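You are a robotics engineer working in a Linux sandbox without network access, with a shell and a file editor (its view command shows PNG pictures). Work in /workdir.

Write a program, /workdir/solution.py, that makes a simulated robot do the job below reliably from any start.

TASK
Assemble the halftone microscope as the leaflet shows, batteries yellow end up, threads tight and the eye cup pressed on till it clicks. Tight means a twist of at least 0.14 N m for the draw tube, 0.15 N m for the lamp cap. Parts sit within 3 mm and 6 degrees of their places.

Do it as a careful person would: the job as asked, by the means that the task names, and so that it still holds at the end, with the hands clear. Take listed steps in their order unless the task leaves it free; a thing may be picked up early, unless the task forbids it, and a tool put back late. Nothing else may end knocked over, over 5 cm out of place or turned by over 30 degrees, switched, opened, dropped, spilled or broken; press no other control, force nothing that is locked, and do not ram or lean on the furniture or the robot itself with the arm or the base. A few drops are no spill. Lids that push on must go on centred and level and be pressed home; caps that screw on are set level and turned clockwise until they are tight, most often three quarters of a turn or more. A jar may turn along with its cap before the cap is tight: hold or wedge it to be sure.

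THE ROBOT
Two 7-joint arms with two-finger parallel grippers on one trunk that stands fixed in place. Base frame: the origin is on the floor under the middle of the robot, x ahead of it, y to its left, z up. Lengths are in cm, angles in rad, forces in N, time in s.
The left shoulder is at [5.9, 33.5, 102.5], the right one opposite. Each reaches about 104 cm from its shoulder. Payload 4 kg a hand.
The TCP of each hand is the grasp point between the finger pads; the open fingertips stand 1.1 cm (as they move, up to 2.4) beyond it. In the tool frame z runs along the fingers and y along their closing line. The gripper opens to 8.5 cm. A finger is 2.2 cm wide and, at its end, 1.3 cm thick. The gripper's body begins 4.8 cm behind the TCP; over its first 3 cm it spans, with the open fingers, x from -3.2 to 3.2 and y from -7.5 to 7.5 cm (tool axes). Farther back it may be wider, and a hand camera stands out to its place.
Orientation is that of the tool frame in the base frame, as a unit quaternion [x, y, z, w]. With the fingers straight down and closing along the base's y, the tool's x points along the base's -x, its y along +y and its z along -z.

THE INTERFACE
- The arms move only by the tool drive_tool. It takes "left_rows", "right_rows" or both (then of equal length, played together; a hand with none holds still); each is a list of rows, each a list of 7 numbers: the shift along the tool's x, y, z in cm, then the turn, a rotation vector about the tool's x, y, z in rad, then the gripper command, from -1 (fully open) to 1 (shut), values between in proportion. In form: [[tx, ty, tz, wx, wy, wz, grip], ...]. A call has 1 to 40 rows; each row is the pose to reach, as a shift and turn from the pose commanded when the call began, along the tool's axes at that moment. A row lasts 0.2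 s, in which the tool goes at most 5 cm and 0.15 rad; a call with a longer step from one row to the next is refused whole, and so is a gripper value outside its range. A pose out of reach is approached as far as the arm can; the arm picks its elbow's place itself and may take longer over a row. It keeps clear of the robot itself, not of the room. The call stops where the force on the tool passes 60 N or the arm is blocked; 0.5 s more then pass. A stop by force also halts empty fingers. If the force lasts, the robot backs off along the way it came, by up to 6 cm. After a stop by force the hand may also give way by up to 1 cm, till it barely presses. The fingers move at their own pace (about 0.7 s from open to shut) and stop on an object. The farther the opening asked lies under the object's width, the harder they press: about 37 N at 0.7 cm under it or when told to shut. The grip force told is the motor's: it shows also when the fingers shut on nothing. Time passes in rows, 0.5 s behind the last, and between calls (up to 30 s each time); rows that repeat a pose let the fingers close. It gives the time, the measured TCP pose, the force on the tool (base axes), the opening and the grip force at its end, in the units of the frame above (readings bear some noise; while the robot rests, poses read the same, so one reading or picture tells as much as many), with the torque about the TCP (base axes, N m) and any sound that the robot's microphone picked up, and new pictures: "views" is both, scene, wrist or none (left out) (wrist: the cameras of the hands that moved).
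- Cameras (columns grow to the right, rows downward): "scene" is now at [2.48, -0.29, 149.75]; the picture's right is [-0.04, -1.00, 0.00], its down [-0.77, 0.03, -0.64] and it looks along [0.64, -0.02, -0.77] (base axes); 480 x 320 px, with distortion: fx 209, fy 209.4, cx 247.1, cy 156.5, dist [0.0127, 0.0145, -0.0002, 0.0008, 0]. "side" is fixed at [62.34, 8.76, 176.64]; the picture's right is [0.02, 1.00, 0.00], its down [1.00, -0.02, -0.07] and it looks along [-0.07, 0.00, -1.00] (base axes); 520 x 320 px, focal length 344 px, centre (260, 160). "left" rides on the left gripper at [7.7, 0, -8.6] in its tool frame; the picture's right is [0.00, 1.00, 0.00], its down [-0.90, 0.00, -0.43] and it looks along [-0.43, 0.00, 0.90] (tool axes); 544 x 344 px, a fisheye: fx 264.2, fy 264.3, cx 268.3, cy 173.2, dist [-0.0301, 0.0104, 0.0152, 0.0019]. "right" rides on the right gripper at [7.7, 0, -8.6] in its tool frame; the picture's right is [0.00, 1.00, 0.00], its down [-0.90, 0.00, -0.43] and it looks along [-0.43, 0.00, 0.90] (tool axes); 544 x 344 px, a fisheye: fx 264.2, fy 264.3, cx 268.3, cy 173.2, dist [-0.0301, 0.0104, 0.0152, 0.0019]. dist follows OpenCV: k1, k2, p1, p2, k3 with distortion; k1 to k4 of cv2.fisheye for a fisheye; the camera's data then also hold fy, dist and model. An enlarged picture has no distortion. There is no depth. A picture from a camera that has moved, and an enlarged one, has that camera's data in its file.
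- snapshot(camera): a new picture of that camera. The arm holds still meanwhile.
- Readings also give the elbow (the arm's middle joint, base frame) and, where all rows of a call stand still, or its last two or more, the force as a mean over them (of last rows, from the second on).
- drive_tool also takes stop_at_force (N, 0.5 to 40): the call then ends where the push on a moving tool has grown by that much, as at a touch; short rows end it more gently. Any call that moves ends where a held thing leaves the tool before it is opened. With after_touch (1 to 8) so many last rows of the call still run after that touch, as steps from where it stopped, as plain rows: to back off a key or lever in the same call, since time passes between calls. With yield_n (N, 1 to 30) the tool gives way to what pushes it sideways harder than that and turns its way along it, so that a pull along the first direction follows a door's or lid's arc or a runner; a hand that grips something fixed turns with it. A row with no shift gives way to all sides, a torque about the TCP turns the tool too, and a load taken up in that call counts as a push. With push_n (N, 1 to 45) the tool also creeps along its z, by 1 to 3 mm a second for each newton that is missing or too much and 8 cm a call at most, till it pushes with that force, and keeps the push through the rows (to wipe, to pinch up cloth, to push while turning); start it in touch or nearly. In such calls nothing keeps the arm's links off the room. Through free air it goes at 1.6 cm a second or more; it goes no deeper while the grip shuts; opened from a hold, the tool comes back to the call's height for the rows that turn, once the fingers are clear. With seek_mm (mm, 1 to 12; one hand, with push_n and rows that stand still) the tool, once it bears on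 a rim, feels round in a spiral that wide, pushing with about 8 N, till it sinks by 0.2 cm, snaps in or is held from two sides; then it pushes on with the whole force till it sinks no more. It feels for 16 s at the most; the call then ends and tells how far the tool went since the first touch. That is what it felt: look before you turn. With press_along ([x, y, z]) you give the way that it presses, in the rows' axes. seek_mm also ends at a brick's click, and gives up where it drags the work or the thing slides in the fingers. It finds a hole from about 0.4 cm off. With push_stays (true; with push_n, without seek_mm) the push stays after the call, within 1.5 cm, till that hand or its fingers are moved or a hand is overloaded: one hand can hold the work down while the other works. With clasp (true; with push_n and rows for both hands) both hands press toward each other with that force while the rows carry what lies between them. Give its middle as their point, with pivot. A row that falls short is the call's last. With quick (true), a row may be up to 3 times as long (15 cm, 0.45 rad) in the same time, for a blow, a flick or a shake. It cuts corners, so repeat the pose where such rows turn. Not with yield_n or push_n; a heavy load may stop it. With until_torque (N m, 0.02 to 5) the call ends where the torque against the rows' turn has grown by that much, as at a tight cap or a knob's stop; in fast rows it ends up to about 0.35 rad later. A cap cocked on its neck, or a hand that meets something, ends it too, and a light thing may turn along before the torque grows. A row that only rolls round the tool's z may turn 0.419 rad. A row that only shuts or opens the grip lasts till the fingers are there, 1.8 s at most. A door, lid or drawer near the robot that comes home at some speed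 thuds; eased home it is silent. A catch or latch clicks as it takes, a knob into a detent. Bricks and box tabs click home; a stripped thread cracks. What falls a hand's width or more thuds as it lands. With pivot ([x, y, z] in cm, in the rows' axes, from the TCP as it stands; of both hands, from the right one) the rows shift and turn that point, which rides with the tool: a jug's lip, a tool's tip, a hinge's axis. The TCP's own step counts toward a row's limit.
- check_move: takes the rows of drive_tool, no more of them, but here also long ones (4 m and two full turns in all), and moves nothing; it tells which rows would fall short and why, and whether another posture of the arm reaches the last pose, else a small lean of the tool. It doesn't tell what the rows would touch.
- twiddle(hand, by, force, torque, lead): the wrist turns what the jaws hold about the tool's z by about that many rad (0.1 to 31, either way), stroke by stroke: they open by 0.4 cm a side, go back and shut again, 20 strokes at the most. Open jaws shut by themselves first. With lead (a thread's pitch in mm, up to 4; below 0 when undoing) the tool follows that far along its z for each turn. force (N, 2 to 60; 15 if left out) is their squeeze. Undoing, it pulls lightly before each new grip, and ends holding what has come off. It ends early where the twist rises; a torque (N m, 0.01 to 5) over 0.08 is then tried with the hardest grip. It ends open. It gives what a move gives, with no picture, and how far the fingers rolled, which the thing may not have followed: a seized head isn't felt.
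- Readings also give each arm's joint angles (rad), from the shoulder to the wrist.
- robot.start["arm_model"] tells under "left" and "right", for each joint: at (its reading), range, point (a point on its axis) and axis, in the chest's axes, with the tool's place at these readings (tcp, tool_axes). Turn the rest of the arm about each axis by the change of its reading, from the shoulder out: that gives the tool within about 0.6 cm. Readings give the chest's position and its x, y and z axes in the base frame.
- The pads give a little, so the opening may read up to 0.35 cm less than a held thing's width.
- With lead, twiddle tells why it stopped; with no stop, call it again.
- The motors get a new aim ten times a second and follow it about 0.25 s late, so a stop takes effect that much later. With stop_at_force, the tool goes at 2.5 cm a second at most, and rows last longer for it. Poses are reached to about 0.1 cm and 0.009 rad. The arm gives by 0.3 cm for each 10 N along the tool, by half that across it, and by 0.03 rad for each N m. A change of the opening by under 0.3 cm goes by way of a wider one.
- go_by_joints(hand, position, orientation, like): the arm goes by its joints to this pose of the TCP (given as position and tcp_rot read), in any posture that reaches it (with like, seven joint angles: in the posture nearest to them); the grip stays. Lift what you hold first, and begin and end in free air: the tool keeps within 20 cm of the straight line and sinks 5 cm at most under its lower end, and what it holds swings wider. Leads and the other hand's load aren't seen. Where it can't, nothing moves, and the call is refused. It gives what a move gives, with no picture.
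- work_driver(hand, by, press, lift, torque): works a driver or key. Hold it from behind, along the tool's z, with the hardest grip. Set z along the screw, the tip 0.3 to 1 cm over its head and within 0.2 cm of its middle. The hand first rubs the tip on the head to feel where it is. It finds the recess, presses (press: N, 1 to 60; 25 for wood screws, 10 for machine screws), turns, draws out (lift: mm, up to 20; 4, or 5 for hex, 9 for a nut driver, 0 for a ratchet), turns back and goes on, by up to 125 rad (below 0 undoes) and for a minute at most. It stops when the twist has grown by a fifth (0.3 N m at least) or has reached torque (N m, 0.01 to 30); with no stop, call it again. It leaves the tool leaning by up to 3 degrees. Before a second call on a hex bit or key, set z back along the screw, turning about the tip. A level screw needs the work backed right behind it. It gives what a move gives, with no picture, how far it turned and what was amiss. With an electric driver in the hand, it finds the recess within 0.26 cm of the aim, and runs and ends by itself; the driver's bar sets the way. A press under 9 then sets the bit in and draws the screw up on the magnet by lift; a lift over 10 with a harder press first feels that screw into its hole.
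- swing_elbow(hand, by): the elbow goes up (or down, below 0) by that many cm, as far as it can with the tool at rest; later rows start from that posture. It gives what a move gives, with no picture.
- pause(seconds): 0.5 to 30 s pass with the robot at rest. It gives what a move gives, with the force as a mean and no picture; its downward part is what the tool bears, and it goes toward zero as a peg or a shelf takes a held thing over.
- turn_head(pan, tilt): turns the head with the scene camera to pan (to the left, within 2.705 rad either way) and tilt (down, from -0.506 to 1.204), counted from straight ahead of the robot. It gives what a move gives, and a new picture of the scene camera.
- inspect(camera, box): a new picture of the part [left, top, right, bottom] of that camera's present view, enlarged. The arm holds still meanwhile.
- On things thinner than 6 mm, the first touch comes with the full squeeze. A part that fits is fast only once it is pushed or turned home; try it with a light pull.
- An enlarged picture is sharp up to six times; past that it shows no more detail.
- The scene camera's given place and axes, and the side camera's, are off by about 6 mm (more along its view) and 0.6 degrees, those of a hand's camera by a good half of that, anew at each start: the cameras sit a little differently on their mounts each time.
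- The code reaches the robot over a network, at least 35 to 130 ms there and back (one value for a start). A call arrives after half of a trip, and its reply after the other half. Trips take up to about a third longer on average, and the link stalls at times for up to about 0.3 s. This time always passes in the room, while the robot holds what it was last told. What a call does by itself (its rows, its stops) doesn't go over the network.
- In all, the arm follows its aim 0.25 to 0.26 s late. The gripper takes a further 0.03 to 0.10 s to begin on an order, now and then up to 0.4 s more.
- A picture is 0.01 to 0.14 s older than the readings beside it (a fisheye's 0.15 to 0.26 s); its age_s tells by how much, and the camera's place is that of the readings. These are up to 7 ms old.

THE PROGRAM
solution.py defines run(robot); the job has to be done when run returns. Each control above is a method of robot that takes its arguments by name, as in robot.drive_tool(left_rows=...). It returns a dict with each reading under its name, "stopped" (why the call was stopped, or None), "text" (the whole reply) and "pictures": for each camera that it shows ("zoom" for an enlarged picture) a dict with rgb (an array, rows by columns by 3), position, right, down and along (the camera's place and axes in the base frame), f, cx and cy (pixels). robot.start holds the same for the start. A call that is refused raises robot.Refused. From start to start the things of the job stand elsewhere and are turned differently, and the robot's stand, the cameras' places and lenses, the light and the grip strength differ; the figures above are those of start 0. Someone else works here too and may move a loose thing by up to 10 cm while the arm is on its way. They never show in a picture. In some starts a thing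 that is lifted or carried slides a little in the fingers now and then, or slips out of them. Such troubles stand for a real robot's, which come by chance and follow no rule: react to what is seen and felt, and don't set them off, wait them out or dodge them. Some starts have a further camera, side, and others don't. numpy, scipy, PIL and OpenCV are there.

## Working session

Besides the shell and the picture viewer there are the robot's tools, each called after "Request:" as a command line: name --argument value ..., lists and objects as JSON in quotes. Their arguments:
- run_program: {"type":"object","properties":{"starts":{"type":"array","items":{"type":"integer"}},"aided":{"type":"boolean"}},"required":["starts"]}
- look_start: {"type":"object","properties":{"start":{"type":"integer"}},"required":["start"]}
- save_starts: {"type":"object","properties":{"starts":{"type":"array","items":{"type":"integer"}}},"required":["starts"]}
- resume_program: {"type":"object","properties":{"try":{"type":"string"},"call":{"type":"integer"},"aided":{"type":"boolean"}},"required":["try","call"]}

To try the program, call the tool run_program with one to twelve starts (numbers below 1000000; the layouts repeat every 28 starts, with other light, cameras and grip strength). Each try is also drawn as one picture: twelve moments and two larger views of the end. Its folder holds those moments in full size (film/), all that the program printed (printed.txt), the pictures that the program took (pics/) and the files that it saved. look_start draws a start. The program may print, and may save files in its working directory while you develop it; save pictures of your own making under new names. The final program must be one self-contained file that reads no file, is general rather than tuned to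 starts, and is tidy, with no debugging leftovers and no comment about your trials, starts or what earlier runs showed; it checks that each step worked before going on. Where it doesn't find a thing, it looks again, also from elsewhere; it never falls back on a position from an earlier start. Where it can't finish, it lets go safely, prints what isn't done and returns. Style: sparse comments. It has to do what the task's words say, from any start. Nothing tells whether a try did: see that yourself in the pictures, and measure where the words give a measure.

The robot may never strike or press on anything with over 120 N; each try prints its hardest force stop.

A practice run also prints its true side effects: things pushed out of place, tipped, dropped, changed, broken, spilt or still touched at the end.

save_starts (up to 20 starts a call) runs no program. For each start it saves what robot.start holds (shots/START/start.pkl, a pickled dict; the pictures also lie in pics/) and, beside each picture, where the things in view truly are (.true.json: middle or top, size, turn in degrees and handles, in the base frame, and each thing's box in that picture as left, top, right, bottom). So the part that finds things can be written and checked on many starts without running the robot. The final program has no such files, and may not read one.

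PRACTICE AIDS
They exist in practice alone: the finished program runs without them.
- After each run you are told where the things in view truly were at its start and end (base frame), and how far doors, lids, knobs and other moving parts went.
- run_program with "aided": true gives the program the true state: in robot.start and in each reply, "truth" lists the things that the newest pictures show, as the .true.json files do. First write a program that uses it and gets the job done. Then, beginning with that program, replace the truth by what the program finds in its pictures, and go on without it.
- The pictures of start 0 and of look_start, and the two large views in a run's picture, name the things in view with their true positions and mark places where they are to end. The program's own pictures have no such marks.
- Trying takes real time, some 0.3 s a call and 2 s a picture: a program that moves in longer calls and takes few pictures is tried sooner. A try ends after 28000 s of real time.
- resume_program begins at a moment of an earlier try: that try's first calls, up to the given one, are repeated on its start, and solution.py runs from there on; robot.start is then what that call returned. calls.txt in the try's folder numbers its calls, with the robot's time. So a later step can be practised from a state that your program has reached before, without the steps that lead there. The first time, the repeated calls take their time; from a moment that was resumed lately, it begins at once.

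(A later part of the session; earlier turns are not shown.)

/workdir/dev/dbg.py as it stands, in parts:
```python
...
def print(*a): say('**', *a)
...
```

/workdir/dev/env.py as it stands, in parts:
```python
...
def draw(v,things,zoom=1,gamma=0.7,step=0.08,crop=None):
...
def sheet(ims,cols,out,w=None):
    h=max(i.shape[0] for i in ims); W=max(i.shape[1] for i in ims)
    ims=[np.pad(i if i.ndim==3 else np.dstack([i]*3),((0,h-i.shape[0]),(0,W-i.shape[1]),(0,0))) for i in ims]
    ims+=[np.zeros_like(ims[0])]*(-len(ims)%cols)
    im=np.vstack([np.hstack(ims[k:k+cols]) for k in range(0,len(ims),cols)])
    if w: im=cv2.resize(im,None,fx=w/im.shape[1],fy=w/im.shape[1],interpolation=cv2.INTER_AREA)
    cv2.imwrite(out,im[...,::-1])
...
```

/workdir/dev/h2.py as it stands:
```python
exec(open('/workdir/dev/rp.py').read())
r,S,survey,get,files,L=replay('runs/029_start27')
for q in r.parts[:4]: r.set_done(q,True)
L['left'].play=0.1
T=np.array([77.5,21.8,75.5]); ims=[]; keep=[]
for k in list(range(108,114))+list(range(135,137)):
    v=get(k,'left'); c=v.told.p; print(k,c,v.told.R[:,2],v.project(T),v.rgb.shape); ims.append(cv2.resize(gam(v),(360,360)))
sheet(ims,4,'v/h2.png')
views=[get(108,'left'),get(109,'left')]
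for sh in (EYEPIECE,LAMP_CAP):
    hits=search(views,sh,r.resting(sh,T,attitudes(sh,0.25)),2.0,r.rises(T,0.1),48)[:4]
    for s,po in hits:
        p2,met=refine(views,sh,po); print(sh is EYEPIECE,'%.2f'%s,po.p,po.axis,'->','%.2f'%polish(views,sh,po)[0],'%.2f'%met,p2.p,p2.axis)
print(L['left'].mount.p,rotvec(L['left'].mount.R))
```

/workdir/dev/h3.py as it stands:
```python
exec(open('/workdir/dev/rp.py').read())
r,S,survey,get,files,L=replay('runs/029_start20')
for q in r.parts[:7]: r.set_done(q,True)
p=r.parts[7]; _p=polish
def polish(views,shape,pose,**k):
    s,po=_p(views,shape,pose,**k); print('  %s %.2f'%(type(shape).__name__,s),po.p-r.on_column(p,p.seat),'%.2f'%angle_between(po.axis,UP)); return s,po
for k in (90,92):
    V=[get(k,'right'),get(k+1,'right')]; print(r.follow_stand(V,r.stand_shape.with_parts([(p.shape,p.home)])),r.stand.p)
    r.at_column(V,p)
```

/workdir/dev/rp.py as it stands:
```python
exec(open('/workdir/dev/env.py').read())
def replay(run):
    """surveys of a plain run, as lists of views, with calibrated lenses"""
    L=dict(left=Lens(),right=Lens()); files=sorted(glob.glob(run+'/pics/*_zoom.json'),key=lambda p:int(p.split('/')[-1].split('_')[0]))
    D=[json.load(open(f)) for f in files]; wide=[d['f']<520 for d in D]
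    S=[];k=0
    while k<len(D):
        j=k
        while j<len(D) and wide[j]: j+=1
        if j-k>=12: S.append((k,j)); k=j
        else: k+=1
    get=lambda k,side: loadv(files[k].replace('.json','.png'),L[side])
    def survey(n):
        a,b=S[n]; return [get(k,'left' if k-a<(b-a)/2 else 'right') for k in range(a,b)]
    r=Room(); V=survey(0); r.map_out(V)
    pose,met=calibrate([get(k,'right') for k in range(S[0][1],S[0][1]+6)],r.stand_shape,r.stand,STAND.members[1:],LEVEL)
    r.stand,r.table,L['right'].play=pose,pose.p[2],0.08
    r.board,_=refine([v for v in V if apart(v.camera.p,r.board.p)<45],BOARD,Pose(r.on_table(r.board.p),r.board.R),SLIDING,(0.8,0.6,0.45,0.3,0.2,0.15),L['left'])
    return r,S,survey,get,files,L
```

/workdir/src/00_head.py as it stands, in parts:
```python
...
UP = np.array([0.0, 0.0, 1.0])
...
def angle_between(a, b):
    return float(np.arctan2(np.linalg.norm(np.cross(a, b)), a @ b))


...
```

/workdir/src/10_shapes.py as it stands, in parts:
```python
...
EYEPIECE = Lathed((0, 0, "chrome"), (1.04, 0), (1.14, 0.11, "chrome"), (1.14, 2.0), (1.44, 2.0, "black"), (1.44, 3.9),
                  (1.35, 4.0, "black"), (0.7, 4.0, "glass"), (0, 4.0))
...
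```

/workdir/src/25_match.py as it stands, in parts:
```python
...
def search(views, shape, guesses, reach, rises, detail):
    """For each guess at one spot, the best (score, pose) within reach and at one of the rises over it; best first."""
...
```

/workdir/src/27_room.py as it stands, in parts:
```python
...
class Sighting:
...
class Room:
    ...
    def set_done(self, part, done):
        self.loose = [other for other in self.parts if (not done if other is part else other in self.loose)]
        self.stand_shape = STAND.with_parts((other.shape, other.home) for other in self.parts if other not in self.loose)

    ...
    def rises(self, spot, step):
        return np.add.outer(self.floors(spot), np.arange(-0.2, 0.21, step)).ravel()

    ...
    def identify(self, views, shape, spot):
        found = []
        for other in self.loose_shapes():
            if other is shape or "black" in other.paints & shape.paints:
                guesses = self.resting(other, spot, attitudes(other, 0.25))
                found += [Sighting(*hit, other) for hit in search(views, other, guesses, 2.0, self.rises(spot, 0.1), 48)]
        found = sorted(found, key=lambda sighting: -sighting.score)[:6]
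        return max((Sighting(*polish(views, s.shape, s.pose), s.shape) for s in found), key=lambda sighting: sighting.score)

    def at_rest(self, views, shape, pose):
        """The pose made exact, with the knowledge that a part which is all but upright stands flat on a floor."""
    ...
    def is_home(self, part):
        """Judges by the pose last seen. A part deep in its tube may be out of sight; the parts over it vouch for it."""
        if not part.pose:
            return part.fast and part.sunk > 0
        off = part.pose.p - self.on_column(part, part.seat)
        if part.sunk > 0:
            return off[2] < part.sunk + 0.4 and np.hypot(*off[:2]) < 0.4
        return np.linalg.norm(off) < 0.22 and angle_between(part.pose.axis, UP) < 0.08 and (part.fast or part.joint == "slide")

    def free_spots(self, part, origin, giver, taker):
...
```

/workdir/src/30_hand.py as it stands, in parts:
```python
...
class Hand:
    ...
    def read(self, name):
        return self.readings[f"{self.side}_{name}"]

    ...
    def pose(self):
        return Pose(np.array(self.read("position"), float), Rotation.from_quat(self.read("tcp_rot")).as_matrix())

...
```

```bash
cd /workdir; cat src/20_view.py; cat dev/env.py; export OMP_NUM_THREADS=1; time python dev/h2.py; time python dev/h3.py
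```

```text
# ---------------------------------------------------------------- pictures

CAMERA = Pose(np.array([7.66, 0.0, -8.605]), turn([0, -0.4435, 0]) @ turn(UP * np.pi / 2))


@dataclass
class Lens:
    """What has been learnt about a hand camera: errors of its mount and its told place, and the tablecloth's tone."""
    mount: Pose = field(default_factory=lambda: Pose(np.zeros(3)))
    offset: np.ndarray = field(default_factory=lambda: np.zeros(3))
    cloth: np.ndarray = field(default_factory=lambda: np.array([0.086, 0.068, 4.53]))
    play: float = 0.35

    @property
    def known(self):
        return self.play < 0.15


class View:
    """An enlarged picture, which is a plain pinhole view."""

    def __init__(self, picture, lens):
        self.rgb, self.lens = picture["rgb"], lens
        axes = np.array([picture["right"], picture["down"], picture["along"]], float).T
        self.told = Pose(np.array(picture["position"], float), Rotation.from_matrix(axes).as_matrix())
        self.f, self.centre = picture["f"], np.array([picture["cx"], picture["cy"]]) - 0.5

    @property
    def log(self):
        return np.log(np.arange(256, dtype=np.float32) + 10)[self.rgb]

    @property
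    def camera(self):
        return self.told.shifted(-self.lens.offset) * self.lens.mount

    @property
    def tool(self):
        return self.told.shifted(-self.lens.offset) * CAMERA.inverse()

    def project(self, points):
        local = self.camera.to_own(points)
        return self.f * local[..., :2] / np.maximum(local[..., 2:], 0.1) + self.centre

    def inside(self, pixels, margin=2):
        return ((pixels > margin) & (pixels < np.array(self.rgb.shape[1::-1]) - 1 - margin)).all(axis=-1)

    def shows(self, points, margin=2):
        ahead = self.tool.to_own(points) - CAMERA.p
        return self.inside(self.project(points), margin) & (ahead[..., 0] > -0.66 * ahead[..., 2])

    def scale(self, point):
        return self.f / self.camera.to_own(point)[2]

    def outline(self, shape, pose):
        points, tangents = shape.edges(pose.to_own(self.camera.p))
        points, ahead = pose.to_base(points), pose.to_base(points + 1e-3 * tangents)
        pixels = self.project(points)
        return points, pixels, unit(self.project(ahead) - pixels + 1e-12)[:, ::-1] * [1, -1]

    def nearest_edges(self, pixels, normals, reach):
        blur = max(0.8, reach / 5)
        low = np.maximum(pixels.min(axis=0) - 3 * reach - 4, 0).astype(int)
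        high = (pixels.max(axis=0) + 3 * reach + 4).astype(int)
        image = cv2.GaussianBlur(self.rgb[low[1]:high[1], low[0]:high[0]] + np.float32(10), (0, 0), blur)
        offsets = np.linspace(-1.2 * reach, 1.2 * reach, 25)
        line = pixels[:, None] - low + offsets[:, None] * normals[:, None]

        def slope(step):
            ahead, behind = (sample(image, line + s * step[:, None]) for s in (blur, -blur))
            return np.linalg.norm(ahead - behind, axis=-1)

        across = slope(normals)
        middle = across[:, 1:-1]
        peaks = (middle >= across[:, 2:]) & (middle > across[:, :-2])
        clear = np.maximum(across - slope(normals[:, ::-1] * [1, -1]), 0) / (sample(image, line).mean(axis=-1) + 10)
        clear = clear[:, 1:-1]
        clear = peaks * clear ** 2 / (clear ** 2 + 0.07 ** 2)
        best = np.argmax(clear * np.exp(-(offsets[1:-1] / reach) ** 2), axis=1)
        rows = np.arange(len(best))
        a, b, c = (across[rows, best + k] for k in range(3))
        found = offsets[best + 1] + (offsets[1] - offsets[0]) * 0.5 * (a - c) / np.minimum(a - 2 * b + c, -1e-6)
        return np.clip(found, -2 * reach, 2 * reach), clear[rows, best]


def sample(image, pixels):
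    pixels = pixels.astype(np.float32)
    return cv2.remap(image, pixels[..., 0], pixels[..., 1], cv2.INTER_LINEAR, borderMode=cv2.BORDER_REPLICATE)


FREE = np.array([1, 1, 1, 0.3, 0.3, 0.3])
LEVEL = np.array([1, 1, 1, 1e-5, 1e-5, 0.3])
SLIDING = np.array([1, 1, 1e-3, 1e-5, 1e-5, 0.3])
MOUNT_SLACK = np.repeat([0.3, 0.006], 3)


def edge_equations(view, shape, pose, reach, free_mount):
    """Linear equations, in cm, for a shift and turn of the pose and of the camera's mount, with their weights."""
    points, pixels, normals = view.outline(shape, pose)
    points, pixels, normals = (values[view.inside(pixels)] for values in (points, pixels, normals))
    if not len(points):
        return np.zeros((0, 12)), *np.zeros((3, 0))
    scale = view.scale(points.mean(axis=0))
    found, clear = view.nearest_edges(pixels, normals, max(reach * scale, 2.0))
    local = view.camera.to_own(points)
    slope = np.c_[normals, -(normals * local[:, :2]).sum(axis=1) / local[:, 2]] * view.f / local[:, 2:] / scale
    in_base = slope @ view.camera.R.T
    terms = np.c_[in_base, np.cross(points - pose.p, in_base), -np.c_[slope, np.cross(local, slope)] * free_mount]
    return terms, found / scale, clear, clear * np.exp(-(found / max(0.04 * scale, 1)) ** 2)


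def refine(views, shape, pose, slack=FREE, reaches=(0.25, 0.2, 0.14, 0.1, 0.07, 0.05, 0.05), lens=None, axes=np.eye(3)):
    """Draws the pose onto the pictures' edges, and with it the mount of the lens, if one is given.

    The slack counts along and about the axes. Gives the pose and the share of its edges that were met."""
    frames = np.kron(np.eye(4), axes)
    stiffness = frames @ np.diag(np.r_[slack, MOUNT_SLACK] ** -2.0) @ frames.T
    moved = np.zeros(12)
    for reach in reaches:
        terms, found, clear, met = joined(edge_equations(view, shape, pose, reach, view.lens is lens) for view in views)
        step = np.zeros(12)
        for _ in range(4):
            weight = clear / (1 + ((found - terms @ step) / (0.3 * reach)) ** 2) / 0.1 ** 2
            step = np.linalg.solve(terms.T @ (terms * weight[:, None]) + stiffness,
                                   terms.T @ (weight * found) - stiffness @ moved)
        moved += step
        pose = Pose(pose.p + step[:3], turn(step[3:6]) @ pose.R)
        if lens:
            lens.mount = lens.mount * Pose(step[6:9], turn(step[9:]))
    return pose, met.sum() / max(len(met), 1)


import glob,pickle,sys,time
sys.path[:0]=['/workdir']
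from mont import mont
for _f in sorted(glob.glob('/workdir/src/*.py')): exec(compile(open(_f).read(),_f,'exec'))
np.set_printoptions(precision=3, suppress=True, linewidth=160)
def draw(v,things,zoom=1,gamma=0.7,step=0.08,crop=None):
    im=(255*(v.rgb/255.)**gamma).astype(np.uint8)
    im=cv2.resize(im,None,fx=zoom,fy=zoom,interpolation=cv2.INTER_CUBIC)
    for sh,po in things:
        _,px,_=v.outline(sh,po)
        for u in px[v.inside(px)]:
            q=np.rint((u+0.5)*zoom-0.5).astype(int); im[q[1],q[0]]=(0,255,0) 
    if crop:
        c=np.rint(v.project(things[0][1].p)*zoom).astype(int); im=np.pad(im,((crop,crop),(crop,crop),(0,0)))
        c=np.clip(c,0,np.array(im.shape[1::-1])-2*crop); im=im[c[1]:c[1]+2*crop,c[0]:c[0]+2*crop]
    return np.ascontiguousarray(im)
def fit_outline(sets,shape,iters=5,reach=0.08):
    """sets: (view, pose); prints where each corner's circle is found"""
    for j,(r,z) in enumerate(shape.outline):
        if r==0: continue
        x=np.array([r,z])
        for it in range(iters):
            A=[];B=[];W=[]
            for v,po in sets:
                out=heading(np.linspace(0,6.283,120,endpoint=False)); keep=shape.seen(r*out+z*UP,po.to_own(v.camera.p)); out=out[keep]
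                if not len(out): continue
                P=x[0]*out+x[1]*UP; pr=lambda Q:v.project(po.to_base(Q)); px=pr(P)
                n=unit(pr(P+1e-3*np.cross(UP,out))-px)[:,::-1]*[1,-1]; sc=v.scale(po.p)
                f,c=v.nearest_edges(px,n,reach*sc*(1 if it<2 else 0.6))
                A.append(np.c_[((pr(P+1e-3*out)-px)*n).sum(1),((pr(P+1e-3*UP)-px)*n).sum(1)]*1e3/sc);B.append(f/sc);W.append(c)
            if not A: break
            A=np.concatenate(A);B=np.concatenate(B);W=np.concatenate(W); w=W/(1+(B/0.025)**2)
            x=x+np.linalg.solve(A.T@(A*w[:,None])+0.5*np.eye(2),A.T@(w*B))
        else: print('  %.3f %.3f -> %.3f %.3f  n %d met %.2f'%(r,z+shape.height/2,x[0],x[1]+shape.height/2,len(W),(W*np.exp(-(B/0.02)**2)).mean()))
import json
def loadv(path,lens):
    d=json.load(open(path.replace('.png','.json'))); d['rgb']=cv2.imread(path)[...,::-1].copy(); return View(d,lens)
def bundle(views,things,free_f=False,rounds=6):
    """poses, mount and every corner free"""
    lens=views[0].lens; n=len(things); f0=[v.f for v in views]
    outl=[sh.outline.copy() for sh,_ in things]; sizes=[o.size for o in outl]
    x=np.r_[lens.mount.p,rotvec(lens.mount.R),0,np.concatenate([p.p for _,p in things]),np.concatenate([o.ravel() for o in outl])]; x0=x.copy()
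    def un(x):
        lens.mount=Pose(x[:3],turn(x[3:6]))
        for v,f in zip(views,f0): v.f=f*(1+x[6])
        return x[7:7+3*n].reshape(n,3),[o.reshape(-1,2) for o in np.split(x[7+3*n:],np.cumsum(sizes)[:-1])]
    out0=heading(np.linspace(0,6.283,60,endpoint=False))
    for it in range(rounds):
        P,O=un(x); obs=[]
        for v in views:
            for k,(sh,_) in enumerate(things):
                J=[];U=[]
                for j,(r,z) in enumerate(sh.outline):
                    o=out0[sh.seen(r*out0+z*UP,v.camera.p-P[k])]
                    if r>0: J+=[j]*len(o); U.append(o)
                J=np.array(J);U=np.concatenate(U); X=P[k]+O[k][J,:1]*U+O[k][J,1:]*UP; px=v.project(X); sc=v.scale(P[k])
                nn=unit(v.project(X+1e-3*np.cross(UP,U))-px)[:,::-1]*[1,-1]
                f,c=v.nearest_edges(px,nn,max(2,0.05*sc)); obs.append((v,k,J,U,px+f[:,None]*nn,nn,np.sqrt(c)))
        def res(x):
            P,O=un(x)
            return np.r_[np.concatenate([((v.project(P[k]+O[k][J,:1]*U+O[k][J,1:]*UP)-u)*nn).sum(1)*w for v,k,J,U,u,nn,w in obs]),(x-x0)[7+3*n:]/0.05,x[6]*(10 if free_f else 1e6),x[:3]/0.3]
        x=least_squares(res,x,loss='cauchy',f_scale=0.7,x_scale='jac',max_nfev=12).x; r=res(x)
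    P,O=un(x); print('mount',x[:3],x[3:6]*1000,'f',x[6],'med',np.median(abs(r[r!=0]))); print(P)
    return P,O
DATA={int(p.split('start')[1].split('/')[0]):p for p in glob.glob('/workdir/runs/01[78]_start*/data.pkl')}
NAME={'lamp battery':'battery'}
def load(s):
    d=pickle.load(open(DATA[s],'rb')); lens={k:Lens() for k in ('left','right')}; V=[]
    for e in d['D']:
        v=View(e['pic'],lens[e['side']]); v.tag,v.side,v.P,v.tcp=e['tag'],e['side'],e['P'],Pose(e['p'],e['R']); V.append(v)
    for k in lens: lens[k].offset=np.mean([(v.told*CAMERA.inverse()).p-v.tcp.p for v in V if v.side==k],axis=0)
    T=[]
    for t in d['T']:
        t=dict(t); t['name']=NAME.get(t['name'],t['name']); t['centre']=np.array(t['centre'])
        if not any(u['name']==t['name'] and np.linalg.norm(u['centre']-t['centre'])<1 for u in T): T.append(t)
    return V,T,lens
def sheet(ims,cols,out,w=None):
    h=max(i.shape[0] for i in ims); W=max(i.shape[1] for i in ims)
    ims=[np.pad(i if i.ndim==3 else np.dstack([i]*3),((0,h-i.shape[0]),(0,W-i.shape[1]),(0,0))) for i in ims]
    ims+=[np.zeros_like(ims[0])]*(-len(ims)%cols)
    im=np.vstack([np.hstack(ims[k:k+cols]) for k in range(0,len(ims),cols)])
    if w: im=cv2.resize(im,None,fx=w/im.shape[1],fy=w/im.shape[1],interpolation=cv2.INTER_AREA)
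    cv2.imwrite(out,im[...,::-1])
def loadc(s):
    """calibrated views, and the things with their fitted poses"""
    V,T,L=load(s); r=pickle.load(open('/workdir/dev/fits2.pkl','rb'))[s]
    L['right'].mount=Pose(*r['mount']); L['left'].mount=Pose(*r['lmount'])
    for t in r['things']:
        t['pose']=Pose(t['p'],t['R']); t['views']=[v for v in V if v.tag.endswith(t['name']) and np.linalg.norm(v.P-t['true'])<0.5]
    return V,T,L,r

SHAPES={'objective lens':LENS,'spacer ring':SPACER,'scale ring':SCALE,'draw tube':DRAW_TUBE,'eyepiece':EYEPIECE,'eye cup':EYE_CUP,'battery':BATTERY,'lamp cap':LAMP_CAP}
def true_board(T):
    bd=[t for t in T if 'board' in t['name']][0]; return Pose(np.r_[bd['centre'][:2],74.],turn(UP*np.radians(bd['yaw']+90)))
def true_stand(T):
    st=[t for t in T if 'stand' in t['name']][0]; return Pose(np.r_[st['centre'][:2],74.],turn(UP*np.radians(st['yaw'])))
def loadr(s):
    V,T,L=load(s); c=pickle.load(open('/workdir/dev/cal%d.pkl'%s,'rb'))
    for k,l in L.items(): l.mount=Pose(*c['L'][k][:2]); l.cloth=c['L'][k][2]
    L['right'].play=0.08; L['left'].play=0.2
    r=Room(); r.log=[]; r.stand=Pose(*c['stand']); r.board=Pose(*c['board']); r.leaflet=Pose(*c['leaflet']); r.inland=c['inland']; r.table=r.stand.p[2]
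    r.chart=Chart([v for v in V if v.tag=='survey'],r.table+1.2)
    return V,T,L,r

def undump(path):
    out=[]
    for e in pickle.load(open(path,'rb')):
        L={}; vs=[]
        for d in e['views']:
            l=L.setdefault(d['side'],Lens(Pose(*d['mount']),d['offset'],d['cloth'],d['play']))
            R=d['told'][1]
            v=View(dict(rgb=cv2.imdecode(d['jpg'],1),right=R[:,0],down=R[:,1],along=R[:,2],position=d['told'][0],f=d['f'],cx=d['centre'][0]+.5,cy=d['centre'][1]+.5),l); v.side=d['side']; vs.append(v)
        e['views']=vs; e['L']=L; out.append(e)
    return out
def gam(v,g=0.7): return (255*(v.rgb/255.)**g).astype(np.uint8)
108 [64.85 18.47 96.85] [ 0.691  0.167 -0.703] [268.026 310.428] (544, 544, 3)
109 [70.81 10.64 96.38] [ 0.366  0.612 -0.701] [268.711 305.528] (544, 544, 3)
110 [39.36 -4.64 97.1 ] [ 0.701  0.131 -0.701] [ 799.899 1000.071] (544, 544, 3)
111 [44.26  7.69 97.29] [ 0.443 -0.56  -0.699] [2255.423  112.436] (544, 544, 3)
112 [ 46.76 -25.01  98.65] [ 0.676 -0.225 -0.702] [2870.45   299.557] (544, 544, 3)
113 [ 60.94 -16.26  98.71] [-0.104 -0.706 -0.7  ] [ 135653.043 -552958.182] (544, 544, 3)
135 [64.92 18.9  96.45] [ 0.693  0.173 -0.7  ] [267.959 304.086] (544, 544, 3)
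136 [70.96 10.45 96.63] [ 0.366  0.614 -0.7  ] [272.619 302.473] (544, 544, 3)
True 0.32 [77.718 21.772 75.463] [ 0.724 -0.68   0.121] -> 0.47 0.54 [77.464 21.721 75.634] [ 0.759 -0.651 -0.004]
True 0.31 [77.389 21.772 75.692] [ 0.724 -0.68  -0.121] -> 0.47 0.54 [77.463 21.72  75.636] [ 0.759 -0.651 -0.005]
True 0.29 [76.814 22.347 76.132] [ 0.402  0.232 -0.885] -> 0.25 0.17 [77.244 22.611 75.187] [ 0.352  0.212 -0.912]
True 0.27 [77.307 21.854 76.126] [ 0.663  0.    -0.749] -> 0.27 0.23 [77.636 22.045 75.315] [ 0.677  0.064 -0.733]
False 0.41 [77.902 21.709 75.93 ] [0.513 0.643 0.568] -> 0.35 0.22 [77.957 21.772 75.696] [0.534 0.687 0.492]
False 0.39 [77.963 21.647 75.887] [0.661 0.661 0.355] -> 0.29 0.21 [78.257 21.891 75.216] [0.596 0.714 0.366]
False 0.39 [77.963 21.647 75.896] [-0.603 -0.56  -0.568] -> 0.34 0.24 [77.838 21.376 76.358] [-0.56  -0.654 -0.508]
False 0.38 [77.84  22.078 75.496] [-0.411 -0.713 -0.568] -> 0.33 0.28 [77.25  21.916 76.134] [-0.461 -0.74  -0.49 ]
[-0.059 -0.051  0.244] [ 0.003 -0.003 -0.   ]
True [ 59.521 -34.439  74.006]
  Fitted 0.53 [-0.007 -0.212  0.002] 0.10
  Fitted 0.40 [-0.253 -0.5    0.218] 0.23
  Fitted 0.20 [-0.034  0.406  0.482] 0.20
  Fitted 0.14 [0.04  0.124 1.322] 0.09
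  Fitted 0.13 [0.072 0.121 1.442] 0.07
  Fitted 0.06 [-0.039  0.018  2.109] 0.12
  Fitted 0.06 [-0.014  0.047  2.532] 0.06
  Fitted 0.07 [-0.024  0.022  2.675] 0.04
  Fitted 0.07 [ 0.054 -0.007  3.03 ] 0.20
  Fitted 0.06 [0.005 0.006 3.397] 0.04
  Fitted 0.06 [-0.05   0.104  4.087] 0.04
  Fitted 0.05 [-0.009 -0.022  4.108] 0.04
  Lathed 0.26 [-0.083  1.03   3.473] 2.40
  Lathed 0.36 [0.339 0.745 3.225] 2.41
  Lathed 0.27 [0.345 0.982 3.41 ] 0.75
  Lathed 0.31 [0.163 1.027 3.494] 0.71
  Lathed 0.22 [-1.256  0.661  3.441] 2.21
True [ 59.506 -34.417  74.006]
  Fitted 0.56 [-0.    -0.006  0.017] 0.02
  Fitted 0.42 [-0.107 -0.604  0.262] 0.27
  Fitted 0.21 [-0.039  0.471  0.518] 0.21
  Fitted 0.14 [0.009 0.084 1.343] 0.05
  Fitted 0.11 [-0.012 -0.059  1.912] 0.21
  Fitted 0.09 [0.007 0.025 1.818] 0.08
  Fitted 0.05 [-0.062  0.022  2.763] 0.10
  Fitted 0.07 [-0.031  0.026  2.804] 0.01
  Fitted 0.06 [ 0.041 -0.033  2.938] 0.14
  Fitted 0.06 [0.006 0.028 3.539] 0.03
  Fitted 0.05 [-0.052  0.112  4.13 ] 0.05
  Fitted 0.05 [ 0.062 -0.036  4.061] 0.06
  Lathed 0.27 [0.049 0.953 3.314] 2.40
  Lathed 0.38 [0.331 0.757 3.213] 2.41
  Lathed 0.26 [0.345 0.968 3.474] 0.75
  Lathed 0.24 [-1.262  0.664  3.455] 2.23
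  Lathed 0.31 [0.203 1.096 3.545] 0.73
real	0m25.554s
user	0m25.347s
sys	0m0.240s

real	0m48.768s
user	0m48.287s
sys	0m0.180s
```

```bash
cd /workdir; cat src/30_hand.py src/40_plan.py; for s in 20 21 22 23 24 25 26 27; do echo "== $s"; cat runs/029_start$s/printed.txt; done
```

```text
# ---------------------------------------------------------------- hands

DOWN = np.diag([-1.0, 1.0, -1.0])
FULL_OPENING, SPARE, HOVER = 8.5, 1.2, 7.0
EASY_POSTURE = [-0.3, 0.4, -0.8, 1.45, 0.3, 1.45, 2.2]
CLEAR_SIGHT, MOST_LEAN = 0.2, np.pi / 3
ARM, FOREARM, WRIST = 42.08, 31.43, 30.95
FISHEYE_F, FISHEYE_CENTRE = 264.0, np.array([270.0, 172.0])


def tool_axes(yaw, lean=np.zeros(3)):
    """Fingers down and turned by yaw about the vertical, then leant by a level rotation vector."""
    return turn(lean) @ turn(yaw * UP) @ DOWN


def fingertip(opening):
    return -3.27 + np.sqrt(5.7 ** 2 - (opening / 2 - 0.6) ** 2)


@dataclass
class Hold:
    """A grip on a part: the part's pose in the tool frame and its width between the pads."""
    part: Part
    pose: Pose
    width: float
    cost: float = 0.0

    def suits(self, axis):
        """Whether the part's axis can point that way without the tool leaning too far."""
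        return abs(angle_between(axis, UP) - angle_between(self.pose.axis, -UP)) < MOST_LEAN

    def squared(self, pose):
        """This grip on the part at that pose, once the pads have centred it and set it square."""
        axis = self.pose.axis if abs(self.pose.axis[1]) > 0.9 else pose.axis * [1, 0, 1]
        return Hold(self.part, Pose(pose.p * [1, 0, 1], swing(UP, axis)), self.width)


class Hand:
    def __init__(self, robot, side, readings):
        self.robot, self.side, self.readings = robot, side, readings
        self.sign = 1 if side == "left" else -1
        self.lens, self.offsets, self.hold = Lens(), [], None
        self.unwound = self.clicked = False
        self.grip = 1 - 2 * min(self.opening / FULL_OPENING, 1)
        self.shoulder = np.add(robot.start["arm_model"][side]["point"][1], readings["chest position"])
        place = self.shoulder + [32, 18.5 * self.sign, 1.5]
        self.rest = Pose(place, tool_axes(self.yaw(place, 0.5)))

    def read(self, name):
        return self.readings[f"{self.side}_{name}"]

    @property
    def pose(self):
        return Pose(np.array(self.read("position"), float), Rotation.from_quat(self.read("tcp_rot")).as_matrix())

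    @property
    def opening(self):
        return self.read("width")

    def grips(self, width):
        return width - 0.45 < self.opening < width + 0.2

    def is_empty(self):
        self.stay()
        return self.opening < 0.6

    @property
    def contorted(self):
        return np.abs(np.subtract(self.read("joint angles"), EASY_POSTURE))[[0, 2]].max() > 1.5

    @property
    def overhang(self):
        return self.hold.pose.p[2] + self.hold.part.shape.height / 2 - fingertip(self.hold.width)

    def check_load(self):
        if self.is_empty():
            raise Trouble(f"the {self.hold.part.name} has left the fingers")

    def call(self, control, **arguments):
        reply = getattr(self.robot, control)(**arguments)
        self.readings.update({key: value for key, value in reply.items() if key != "pictures"})
        heard = " ".join(line for line in reply["text"].splitlines() if line.startswith("heard"))
        self.clicked |= "snap" in heard or "click" in heard
        return reply

    def yaw(self, point, twist=0.0):
        """The yaw of the tool at that point when the wrist has been turned by twist from pointing away."""
        return float(np.arctan2(point[1] - self.shoulder[1], point[0] - self.shoulder[0])) + self.sign * twist

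    def twist_and_lean(self, pose):
        lean = swing(-UP, pose.axis)
        level = lean.T @ pose.R @ DOWN
        twist = self.sign * (np.arctan2(level[1, 0], level[0, 0]) - self.yaw(pose.p))
        return (twist + 0.2) % (2 * np.pi) - 0.2, rotvec(lean)

    def reaches(self, pose, spare=1.5):
        line = pose.p - WRIST * pose.axis - self.shoulder
        span = np.linalg.norm(line)
        if not 28 < span < ARM + FOREARM - spare:
            return False
        bend = np.arccos((span ** 2 + FOREARM ** 2 - ARM ** 2) / (2 * span * FOREARM))
        forearm = turn(bend * unit(np.cross(UP, line))) @ line
        return angle_between(forearm, pose.axis) < 2.03 - 0.05 * spare and abs(self.twist_and_lean(pose)[0] - 3) < 3 - 0.2 * spare

    def unwind(self, height):
        if self.pose.p[2] < height:
            self.shift((height - self.pose.p[2]) * UP, 2.0)
        self.call("go_by_joints", hand=self.side, position=self.rest.p.tolist(), like=EASY_POSTURE,
                  orientation=Rotation.from_matrix(self.rest.R).as_quat().tolist())
        self.unwound = True

    def between(self, start, goal, stride, pace):
        (twist0, lean0), (twist1, lean1) = self.twist_and_lean(start), self.twist_and_lean(goal)
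        yaw0, yaw1 = self.yaw(start.p, twist0), self.yaw(goal.p, twist1)
        rotation = abs(yaw1 - yaw0) + np.linalg.norm(lean1 - lean0)
        count = int(max(np.linalg.norm(goal.p - start.p) / stride, rotation / pace)) + 1
        return [Pose(start.p + s * (goal.p - start.p), tool_axes(yaw0 + s * (yaw1 - yaw0), lean0 + s * (lean1 - lean0)))
                for s in np.arange(1, count + 1) / count]

    def trace(self, goals, stride, pace):
        poses = [self.pose]
        for goal in goals:
            poses += self.between(poses[-1], goal, stride, pace)
        return poses[1:]

    def rows(self, poses):
        back = self.pose.inverse()
        return [[*map(float, step.p), *map(float, rotvec(step.R)), self.grip] for step in (back * p for p in poses)]

    def drive(self, rows, **options):
        return self.call("drive_tool", **{f"{self.side}_rows": rows}, **options)

    def stay(self, count=1, **options):
        return self.drive([[0, 0, 0, 0, 0, 0, self.grip]] * count, **options)

    def move(self, *goals, stride=3.0):
        poses = self.trace(goals, stride, 0.13)
        while poses:
            count = next((k for k, pose in enumerate(poses[:40]) if np.linalg.norm(rotvec(self.pose.R.T @ pose.R)) > 2.8), 40)
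            reply = self.drive(self.rows(poses[:count]))
            last, poses = poses[:count][-1], poses[count:]
            if reply["stopped"]:
                raise Trouble(f"the {self.side} hand was stopped: {reply['stopped']}")
            if np.linalg.norm(self.pose.p - last.p) > 1.5 or np.linalg.norm(rotvec(self.pose.R.T @ last.R)) > 0.15:
                self.unwound = False
                raise Trouble(f"the {self.side} hand did not get where it was sent")

    def shift(self, by, stride=1.0, **options):
        count = int(np.linalg.norm(by) / stride) + 1
        step = self.pose.R.T @ by / count
        return self.drive([[*map(float, k * step), 0, 0, 0, self.grip] for k in range(1, count + 1)], **options)["stopped"]

    def settle(self, goal, tolerance=0.04):
        """Works off the arm's small level error. The arm only answers to a step of some size, so each one has a hop."""
        for _ in range(6):
            if apart(goal.p, self.pose.p) < tolerance and np.linalg.norm(rotvec(self.pose.R.T @ goal.R)) < 0.008:
                return
            self.drive(self.rows([goal.shifted(0.3 * UP), goal]))

    def wiggle(self, radius, push):
        angles = np.arange(1, 13) * np.pi / 6
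        rows = [[radius * np.cos(a), radius * np.sin(a), 0, 0, 0, 0.12 * np.sin(2 * a), self.grip] for a in angles]
        self.drive(rows + [[0, 0, 0, 0, 0, 0, self.grip]] * 2, push_n=push)

    def set_opening(self, opening):
        self.grip = float(1 - 2 * np.clip(opening / FULL_OPENING, 0, 1))
        self.stay()

    def withdraw(self):
        self.move(self.pose.shifted(-HOVER * self.pose.axis), stride=1.5)

    def release(self):
        self.set_opening(self.opening + SPARE)
        self.hold = None
        self.withdraw()

    def picture(self, point, span):
        self.stay()
        local = (self.pose * CAMERA).to_own(point)
        off_axis = np.arctan2(np.hypot(*local[:2]), local[2])
        middle = FISHEYE_CENTRE + FISHEYE_F * off_axis * unit(local[:2] + 1e-9)
        half = np.maximum(45.0, FISHEYE_F * np.arctan(np.array(span) / np.linalg.norm(local)))
        box = np.clip(np.r_[middle - half, middle + half], 0, [544, 344, 544, 344])
        reply = self.robot.inspect(camera=self.side, box=[int(b) for b in box])
        view = View(reply["pictures"]["zoom"], self.lens)
        self.offsets.append((view.told * CAMERA.inverse()).p - self.pose.p)
        self.lens.offset = np.mean(self.offsets, axis=0)
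        return view


def looking_at(point, yaw, pitch, distance):
    """The tool pose whose camera sees the point clear of the fingers, at that pitch from straight down."""
    axes = tool_axes(yaw, (pitch - CLEAR_SIGHT) * heading(yaw - np.pi / 2))
    sight = np.array([-np.sin(CLEAR_SIGHT), 0, np.cos(CLEAR_SIGHT)])
    return Pose(point - axes @ (distance * sight + CAMERA.p), axes)


# ---------------------------------------------------------------- planning

PAD = 1.1


@cache
def hand_points(opening):
    """Points on the hand in the tool frame, and the margin that each needs."""
    tip, pad = fingertip(opening), opening / 2
    boxes = [((-PAD, pad, tip - 3.8), (PAD, pad + 1.3, tip), 0.6, 0.0),
             ((-1.9, pad, tip - 6.5), (1.9, pad + 3.4, tip - 3.8), 1.2, 0.1),
             ((-1.4, 4, -10), (1.4, 7.6, -2.5), 1.5, 0.3),
             ((-3.2, 0, -12), (3.2, 4.5, -4.8), 2, 0.6),
             ((3, 0, -14), (10.5, 4.5, -7.3), 2, 0.6),
             ((-4.7, 0, -36), (4.7, 4.7, -12), 4, 1.0)]
    faces = [(box_points(low, high, step)[0] * [1, side, 1], margin)
             for (low, high, step, margin), side in product(boxes, (1, -1))]
    return joined((points, np.full(len(points), margin)) for points, margin in faces)


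def clearance(room, obstacles, tool, opening, hold=None):
    points, margins = hand_points(round(min(opening, FULL_OPENING), 1))
    gap = (room.distance(tool.to_base(points), obstacles) - margins).min()
    if hold:
        gap = min(gap, room.distance((tool * hold.pose).to_base(hold.part.shape.rims[0][::5]), obstacles).min())
    return gap


def route(room, hand, goal):
    """Poses that take the hand to the goal through free air, as low as can be."""
    obstacles, start, options = room.obstacles(), hand.pose, []

    def gap(pose):
        return clearance(room, obstacles, pose, hand.opening, hand.hold)

    wanted = min(2.5, gap(start), gap(goal)) - 0.1
    for rise, back in sorted(product((0, 3, 7, 12, 18), (0, 4, 9, 16)), key=sum):
        level = min(start.p[2], goal.p[2]) + rise
        way = [pose.shifted(max(level - pose.p[2], 0) * UP - back * heading(hand.yaw(pose.p))) for pose in (start, goal)]
        poses = hand.trace([*way, goal], 2.0, 0.2)
        if all(hand.reaches(pose, 0.3) for pose in poses[1:]):
            options.append((min(map(gap, poses)), [*way, goal] if rise or back else [goal]))
            if options[-1][0] > wanted:
                break
    least, way = max(options, key=lambda option: option[0], default=(-np.inf, None))
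    if least < min(wanted, 0.3):
        raise Trouble(f"the {hand.side} hand has no free way")
    return way


def viewpoints(room, hand, point, wishes, screens):
    """For each wished (twist, pitch, distance), a tool pose much like it that is free and adds a new view."""
    changes = sorted(product(np.arange(-1.8, 1.9, 0.3), (0, -0.15, 0.15, -0.3, 0.3, 0.45), (0, 3, 7, 12)),
                     key=lambda change: np.abs(change) @ [1, 2.5, 0.08])
    poses, sights, obstacles = [], [], room.obstacles()
    for wish in wishes:
        for twist, pitch, distance in np.add(wish, changes):
            pose = looking_at(point, hand.yaw(point, twist), pitch, distance)
            eye = (pose * CAMERA).p
            if (pose.p[2] > room.table + 11 and hand.reaches(pose, 2.0)
                    and all(angle_between(eye - point, sight) > 0.3 for sight in sights)
                    and not room.screened(point, eye, screens)
                    and clearance(room, obstacles, pose, hand.opening, hand.hold) > 2.5):
                poses.append(pose)
                sights.append(eye - point)
                break
    return sorted(poses, key=lambda pose: hand.twist_and_lean(pose)[0])


def make_hold(part, end=1, slant=0.0, share=1.0, bite=PAD):
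    """The grip at one end of a part with the fingers slanted from its axis.

    One corner of the pads reaches that share of the usual way down the part, the other passes its axis by bite."""
    shape, side = part.shape, -1 if slant < 0 else 1
    depth = min(share * part.hold, shape.height - 0.25, 3.5)
    down = np.arange(0, depth + 0.15, 0.05)
    widths = shape.width_at(end * (shape.height / 2 - down))
    width, tip = widths.max(), fingertip(widths.max()) * UP
    out, beyond = np.array([np.sin(slant), 0, -np.cos(slant)]), side * np.array([np.cos(slant), 0, np.sin(slant)])
    face = (out @ (tip - [side * PAD, 0, 0]) + depth) * out + (beyond @ (tip + [side * PAD, 0, 0]) - bite) * beyond
    line = face - down[:, None] * out
    contact = 0.05 * np.sum((abs(line[:, 0]) < PAD - 0.1) & (line[:, 2] < tip[2] - 0.1) & (widths > width - 0.1))
    if contact < 0.3:
        return None
    cost = 2 * abs(slant) + 0.3 * (abs(np.log(share)) + abs(bite - PAD)) + 1.5 * max(0.9 - contact, 0) + 5 * (contact < 0.4)
    return Hold(part, Pose(face - shape.height / 2 * out, turn([0, np.pi * (end > 0) - slant, 0])), width, cost)


def endwise_hold(part, side, share, aside):
    """The grip across both ends, for a part that has rolled up against something."""
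    middle = np.array([aside, 0, fingertip(part.shape.height) - share * part.shape.radius])
    return Hold(part, Pose(middle, turn([side * np.pi / 2, 0, 0])), part.shape.height, 4.5 - share + abs(aside))


@cache
def all_holds(part):
    slants = (0, 0.15, 0.3, 0.45, 0.6, 0.8, 1.0, 1.3, np.pi / 2)
    holds = [make_hold(part, *options) for options in product(
        (1, -1), {side * slant for side in (1, -1) for slant in slants}, (1, 0.75, 1.35, 2), (PAD, 1.5, 1.9, 0.95, 0.75, 0.5))]
    holds += [endwise_hold(part, *options) for options in product((1, -1), (0.6, 0.3), (0, 0.6, -0.6))]
    return sorted(filter(None, holds), key=lambda hold: hold.cost)


def tool_for(room, hand, hold, place, hover=HOVER, spare=1.5):
    """The (cost, tool pose) of the best turn of the hand round a part at that place, or None."""
    obstacles, options = room.obstacles(hold.part), []
    toward = np.arctan2(place.axis[1], place.axis[0]) if abs(place.axis[2]) < 0.999 else hand.yaw(place.p)
    for spin in toward + np.arange(0, 2 * np.pi, np.pi / 12):
        tool = Pose(place.p, turn(toward * UP) @ turn([0, angle_between(UP, place.axis), 0])
                    @ turn((spin - toward) * UP)) * hold.pose.inverse()
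        way = [tool.shifted(-back * tool.axis) for back in (0, 2, 4, hover)]
        if angle_between(tool.axis, -UP) < MOST_LEAN and hand.reaches(way[0], spare) and hand.reaches(way[-1], spare):
            gap = clearance(room, obstacles, tool, hold.width)
            if gap > 0.12:
                gap = min(gap, *(clearance(room, obstacles, pose, hold.width + SPARE) for pose in way))
                wide = clearance(room, obstacles, way[0].shifted(UP), hold.width + SPARE)
                cost = 3 * max(0.6 - gap, 0) + 0.3 * max(2 - wide, 0) + 0.02 * abs(hand.twist_and_lean(tool)[0] - 0.7)
                options += [(cost, tool)] * int(gap > 0.12)
    return min(options, key=lambda option: option[0], default=None)


def resting_axes(hand):
    """Upright is best; else lying so that this hand can stand it up; else on its head, where there is more room."""
    return UP, *-heading(np.radians([-20.0, -110.0, 70.0]) * hand.sign), -UP


@cache
def turning_holds(part, hand, end):
    """The best grips with which to get a part from lying to standing with that end up, or back, on a bare table."""
    bare = Room()
    places = bare.resting(part.shape, hand.shoulder + [45, 0, 0], [np.array([0.0, 1, 0]), end * UP])
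    holds = (hold for hold in all_holds(part)
             if hold.suits(end * UP) and all(tool_for(bare, hand, hold, place) for place in places))
    return list(islice(holds, 12))


def handover_places(room, part, origin, giver, taker, axis):
    """Free places at which the part can rest with its axis that way, and from which the taker can take it on."""
    holds = [make_hold(part)] if axis[2] > 0.5 else turning_holds(part, taker, 1 if axis[2] > -0.5 else -1)
    places = [Pose(spot + part.shape.depth(axis) * UP, swing(UP, axis))
              for spot in room.free_spots(part, origin, giver.shoulder, taker.shoulder)]
    return [place for place in places if any(tool_for(room, taker, hold, place) for hold in holds)]


def plan_transfer(room, hands, builder, part):
    """The hand, grip and tool pose with which to bring a part nearer to where the builder can take it from above."""
    for axis in resting_axes(builder):
        places = {hand: handover_places(room, part, part.pose.p, hand, builder, axis) for hand in hands}
        best = np.inf, None
        for hold, hand in product([hold for hold in all_holds(part) if hold.suits(part.pose.axis) and hold.suits(axis)], hands):
            if hold.cost >= best[0]:
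                break
            if places[hand] and (pick := tool_for(room, hand, hold, part.pose)) and hold.cost + pick[0] < best[0]:
                drops = (tool_for(room, hand, hold, place, spare=2.2) for place in places[hand])
                if (drop := next(filter(None, drops), None)) and hold.cost + pick[0] + drop[0] < best[0]:
                    best = hold.cost + pick[0] + drop[0], (hand, hold, pick[1])
        if best[1]:
            return best[1]
    raise Trouble(f"no grip on the {part.name} is free")


def plan_pull(room, hand, distance):
    """The grip on the lamp tube, the shift and the tool pose with which to get the stand that much nearer the shoulder."""
    tube, base = Part("stand", LAMP_TUBE, LAMP_X, 0, STAND.members[2][1][2], 2.5), STAND.members[0][0]
    others = [(shape, pose) for shape, pose in room.obstacles() if apart(pose.p, room.stand.p) > LAMP_X + 0.1]
    footprint = room.stand.to_base(base.lines[0] + UP)

    def merit(aside):
        shift = -distance / np.cos(aside) * heading(hand.yaw(room.stand.p) + aside)
        return min(room.distance(footprint + shift, others).min(), 0.5) - 0.1 * abs(aside), shift

    shift = max(map(merit, np.arange(-0.6, 0.61, 0.2)), key=lambda option: option[0])[1]
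    for slant in (0, 0.15, 0.3, 0.45):
        hold = make_hold(tube, slant=slant)
        if pick := tool_for(room, hand, hold, room.stand * Pose(tube.home)):
            return hold, shift, pick[1]
    raise Trouble("the stand is out of reach")


== 20
second battery: no grip on the second battery is free
== 21
eye cup: the eye cup sits askew in the fingers
== 22
draw tube: the draw tube is not where it was
== 23
spacer ring: the right hand was stopped: stopped in row 10 (right hand): the held thing left the tool; the commanded pose is now the measured one
lamp cap: the right hand was stopped: stopped in row 1 (right hand): the held thing left the tool; the commanded pose is now the measured one
== 24
scale ring: the fingers missed the scale ring
scale ring: the scale ring is not where it was
== 25
scale ring: the left hand was stopped: stopped in row 9 (left hand): the held thing left the tool; the commanded pose is now the measured one
lamp cap: the right hand was stopped: stopped in row 10 (right hand): the held thing left the tool; the commanded pose is now the measured one
== 26
spacer ring: the left hand was stopped: stopped in row 11 (left hand): the held thing left the tool; the commanded pose is now the measured one
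draw tube: the right hand was stopped: stopped in row 1 (right hand): the held thing left the tool; the commanded pose is now the measured one
== 27
draw tube: the right hand was stopped: stopped in row 5 (right hand): the held thing left the tool; the commanded pose is now the measured one
eyepiece: the left hand was stopped: stopped in row 5 (left hand): the held thing left the tool; the commanded pose is now the measured one
eyepiece: the eyepiece is not where it was
eyepiece: the eyepiece is not where it was
eyepiece: the eyepiece is not where it was
eyepiece: the eyepiece is not where it was
eyepiece: the eyepiece is not where it was
eyepiece: the eyepiece is not where it was
eyepiece: the eyepiece is not where it was
eyepiece: the eyepiece is not where it was
eyepiece: the eyepiece is not where it was
eyepiece: the eyepiece is not where it was
eyepiece: the eyepiece is not where it was
Not done: eyepiece, eye cup, first battery, second battery, lamp cap
```

```bash
cd /workdir; cp -r src src_bak8; python - <<'E'
import re
p='src/27_room.py'; s=open(p).read()
old='''                found += [Sighting(*hit, other) for hit in search(views, other, guesses, 2.0, self.rises(spot, 0.1), 48)]
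        found = sorted(found, key=lambda sighting: -sighting.score)[:6]
        return max((Sighting(*polish(views, s.shape, s.pose), s.shape) for s in found), key=lambda sighting: sighting.score)
'''
new='''                for _, pose in search(views, other, guesses, 2.0, self.rises(spot, 0.1), 48)[:6]:
                    found.append(Sighting(*polish(views, other, pose), other))
        return max(found, key=lambda sighting: sighting.score)
'''
assert old in s; s=s.replace(old,new)
old='''        return np.linalg.norm(off) < 0.22 and angle_between(part.pose.axis, UP) < 0.08 and (part.fast or part.joint == "slide")
'''
new='''        tilt = angle_between(part.pose.axis, UP)
        if part.joint == "slide":
            return np.linalg.norm(off + part.shape.height / 2 * (part.pose.axis - UP)) < 0.22 and tilt < 0.2
        return part.fast and np.linalg.norm(off) < 0.22 and tilt < 0.08
'''
assert old in s; s=s.replace(old,new)
open(p,'w').write(s)
E
cat > dev/h4.py <<'E'
exec(open('/workdir/dev/rp.py').read())
r,S,survey,get,files,L=replay('runs/029_start27')
for q in r.parts[:4]: r.set_done(q,True)
L['left'].play=0.1
T=np.array([77.5,21.8,75.5])
for k in (108,135):
    views=[get(k,'left'),get(k+1,'left')]
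    t=time.time(); s=r.identify(views,EYEPIECE,T); print(s.score,s.shape is EYEPIECE,s.pose.p,s.pose.axis,time.time()-t)
    print(r.at_rest(views,s.shape,s.pose))
sheet([draw(v,[(s.shape,s.pose)],crop=200) for v in views],2,'v/h4.png')
E
OMP_NUM_THREADS=1 python dev/h4.py; ls runs/029_start27; ls runs/02*/views.pkl | wc -l; ls runs/02*/*/views.pkl | wc -l
```

```text
0.4692712472995337 True [77.463 21.72  75.636] [ 0.759 -0.651 -0.005] 3.9028637409210205
Pose(p=array([77.463, 21.72 , 75.635]), R=array([[ 0.444,  0.476,  0.759],
       [ 0.523,  0.55 , -0.651],
       [-0.727,  0.687, -0.005]]))
0.4750641029427528 True [77.503 21.734 75.614] [ 0.758 -0.653  0.001] 3.154409885406494
Pose(p=array([77.502, 21.734, 75.615]), R=array([[ 0.445,  0.477,  0.758],
       [ 0.516,  0.555, -0.652],
       [-0.732,  0.681,  0.   ]]))
calls.txt
film
film.png
pics
printed.txt
solution.py
49
0ls: cannot access 'runs/02*/*/views.pkl': No such file or directory
```

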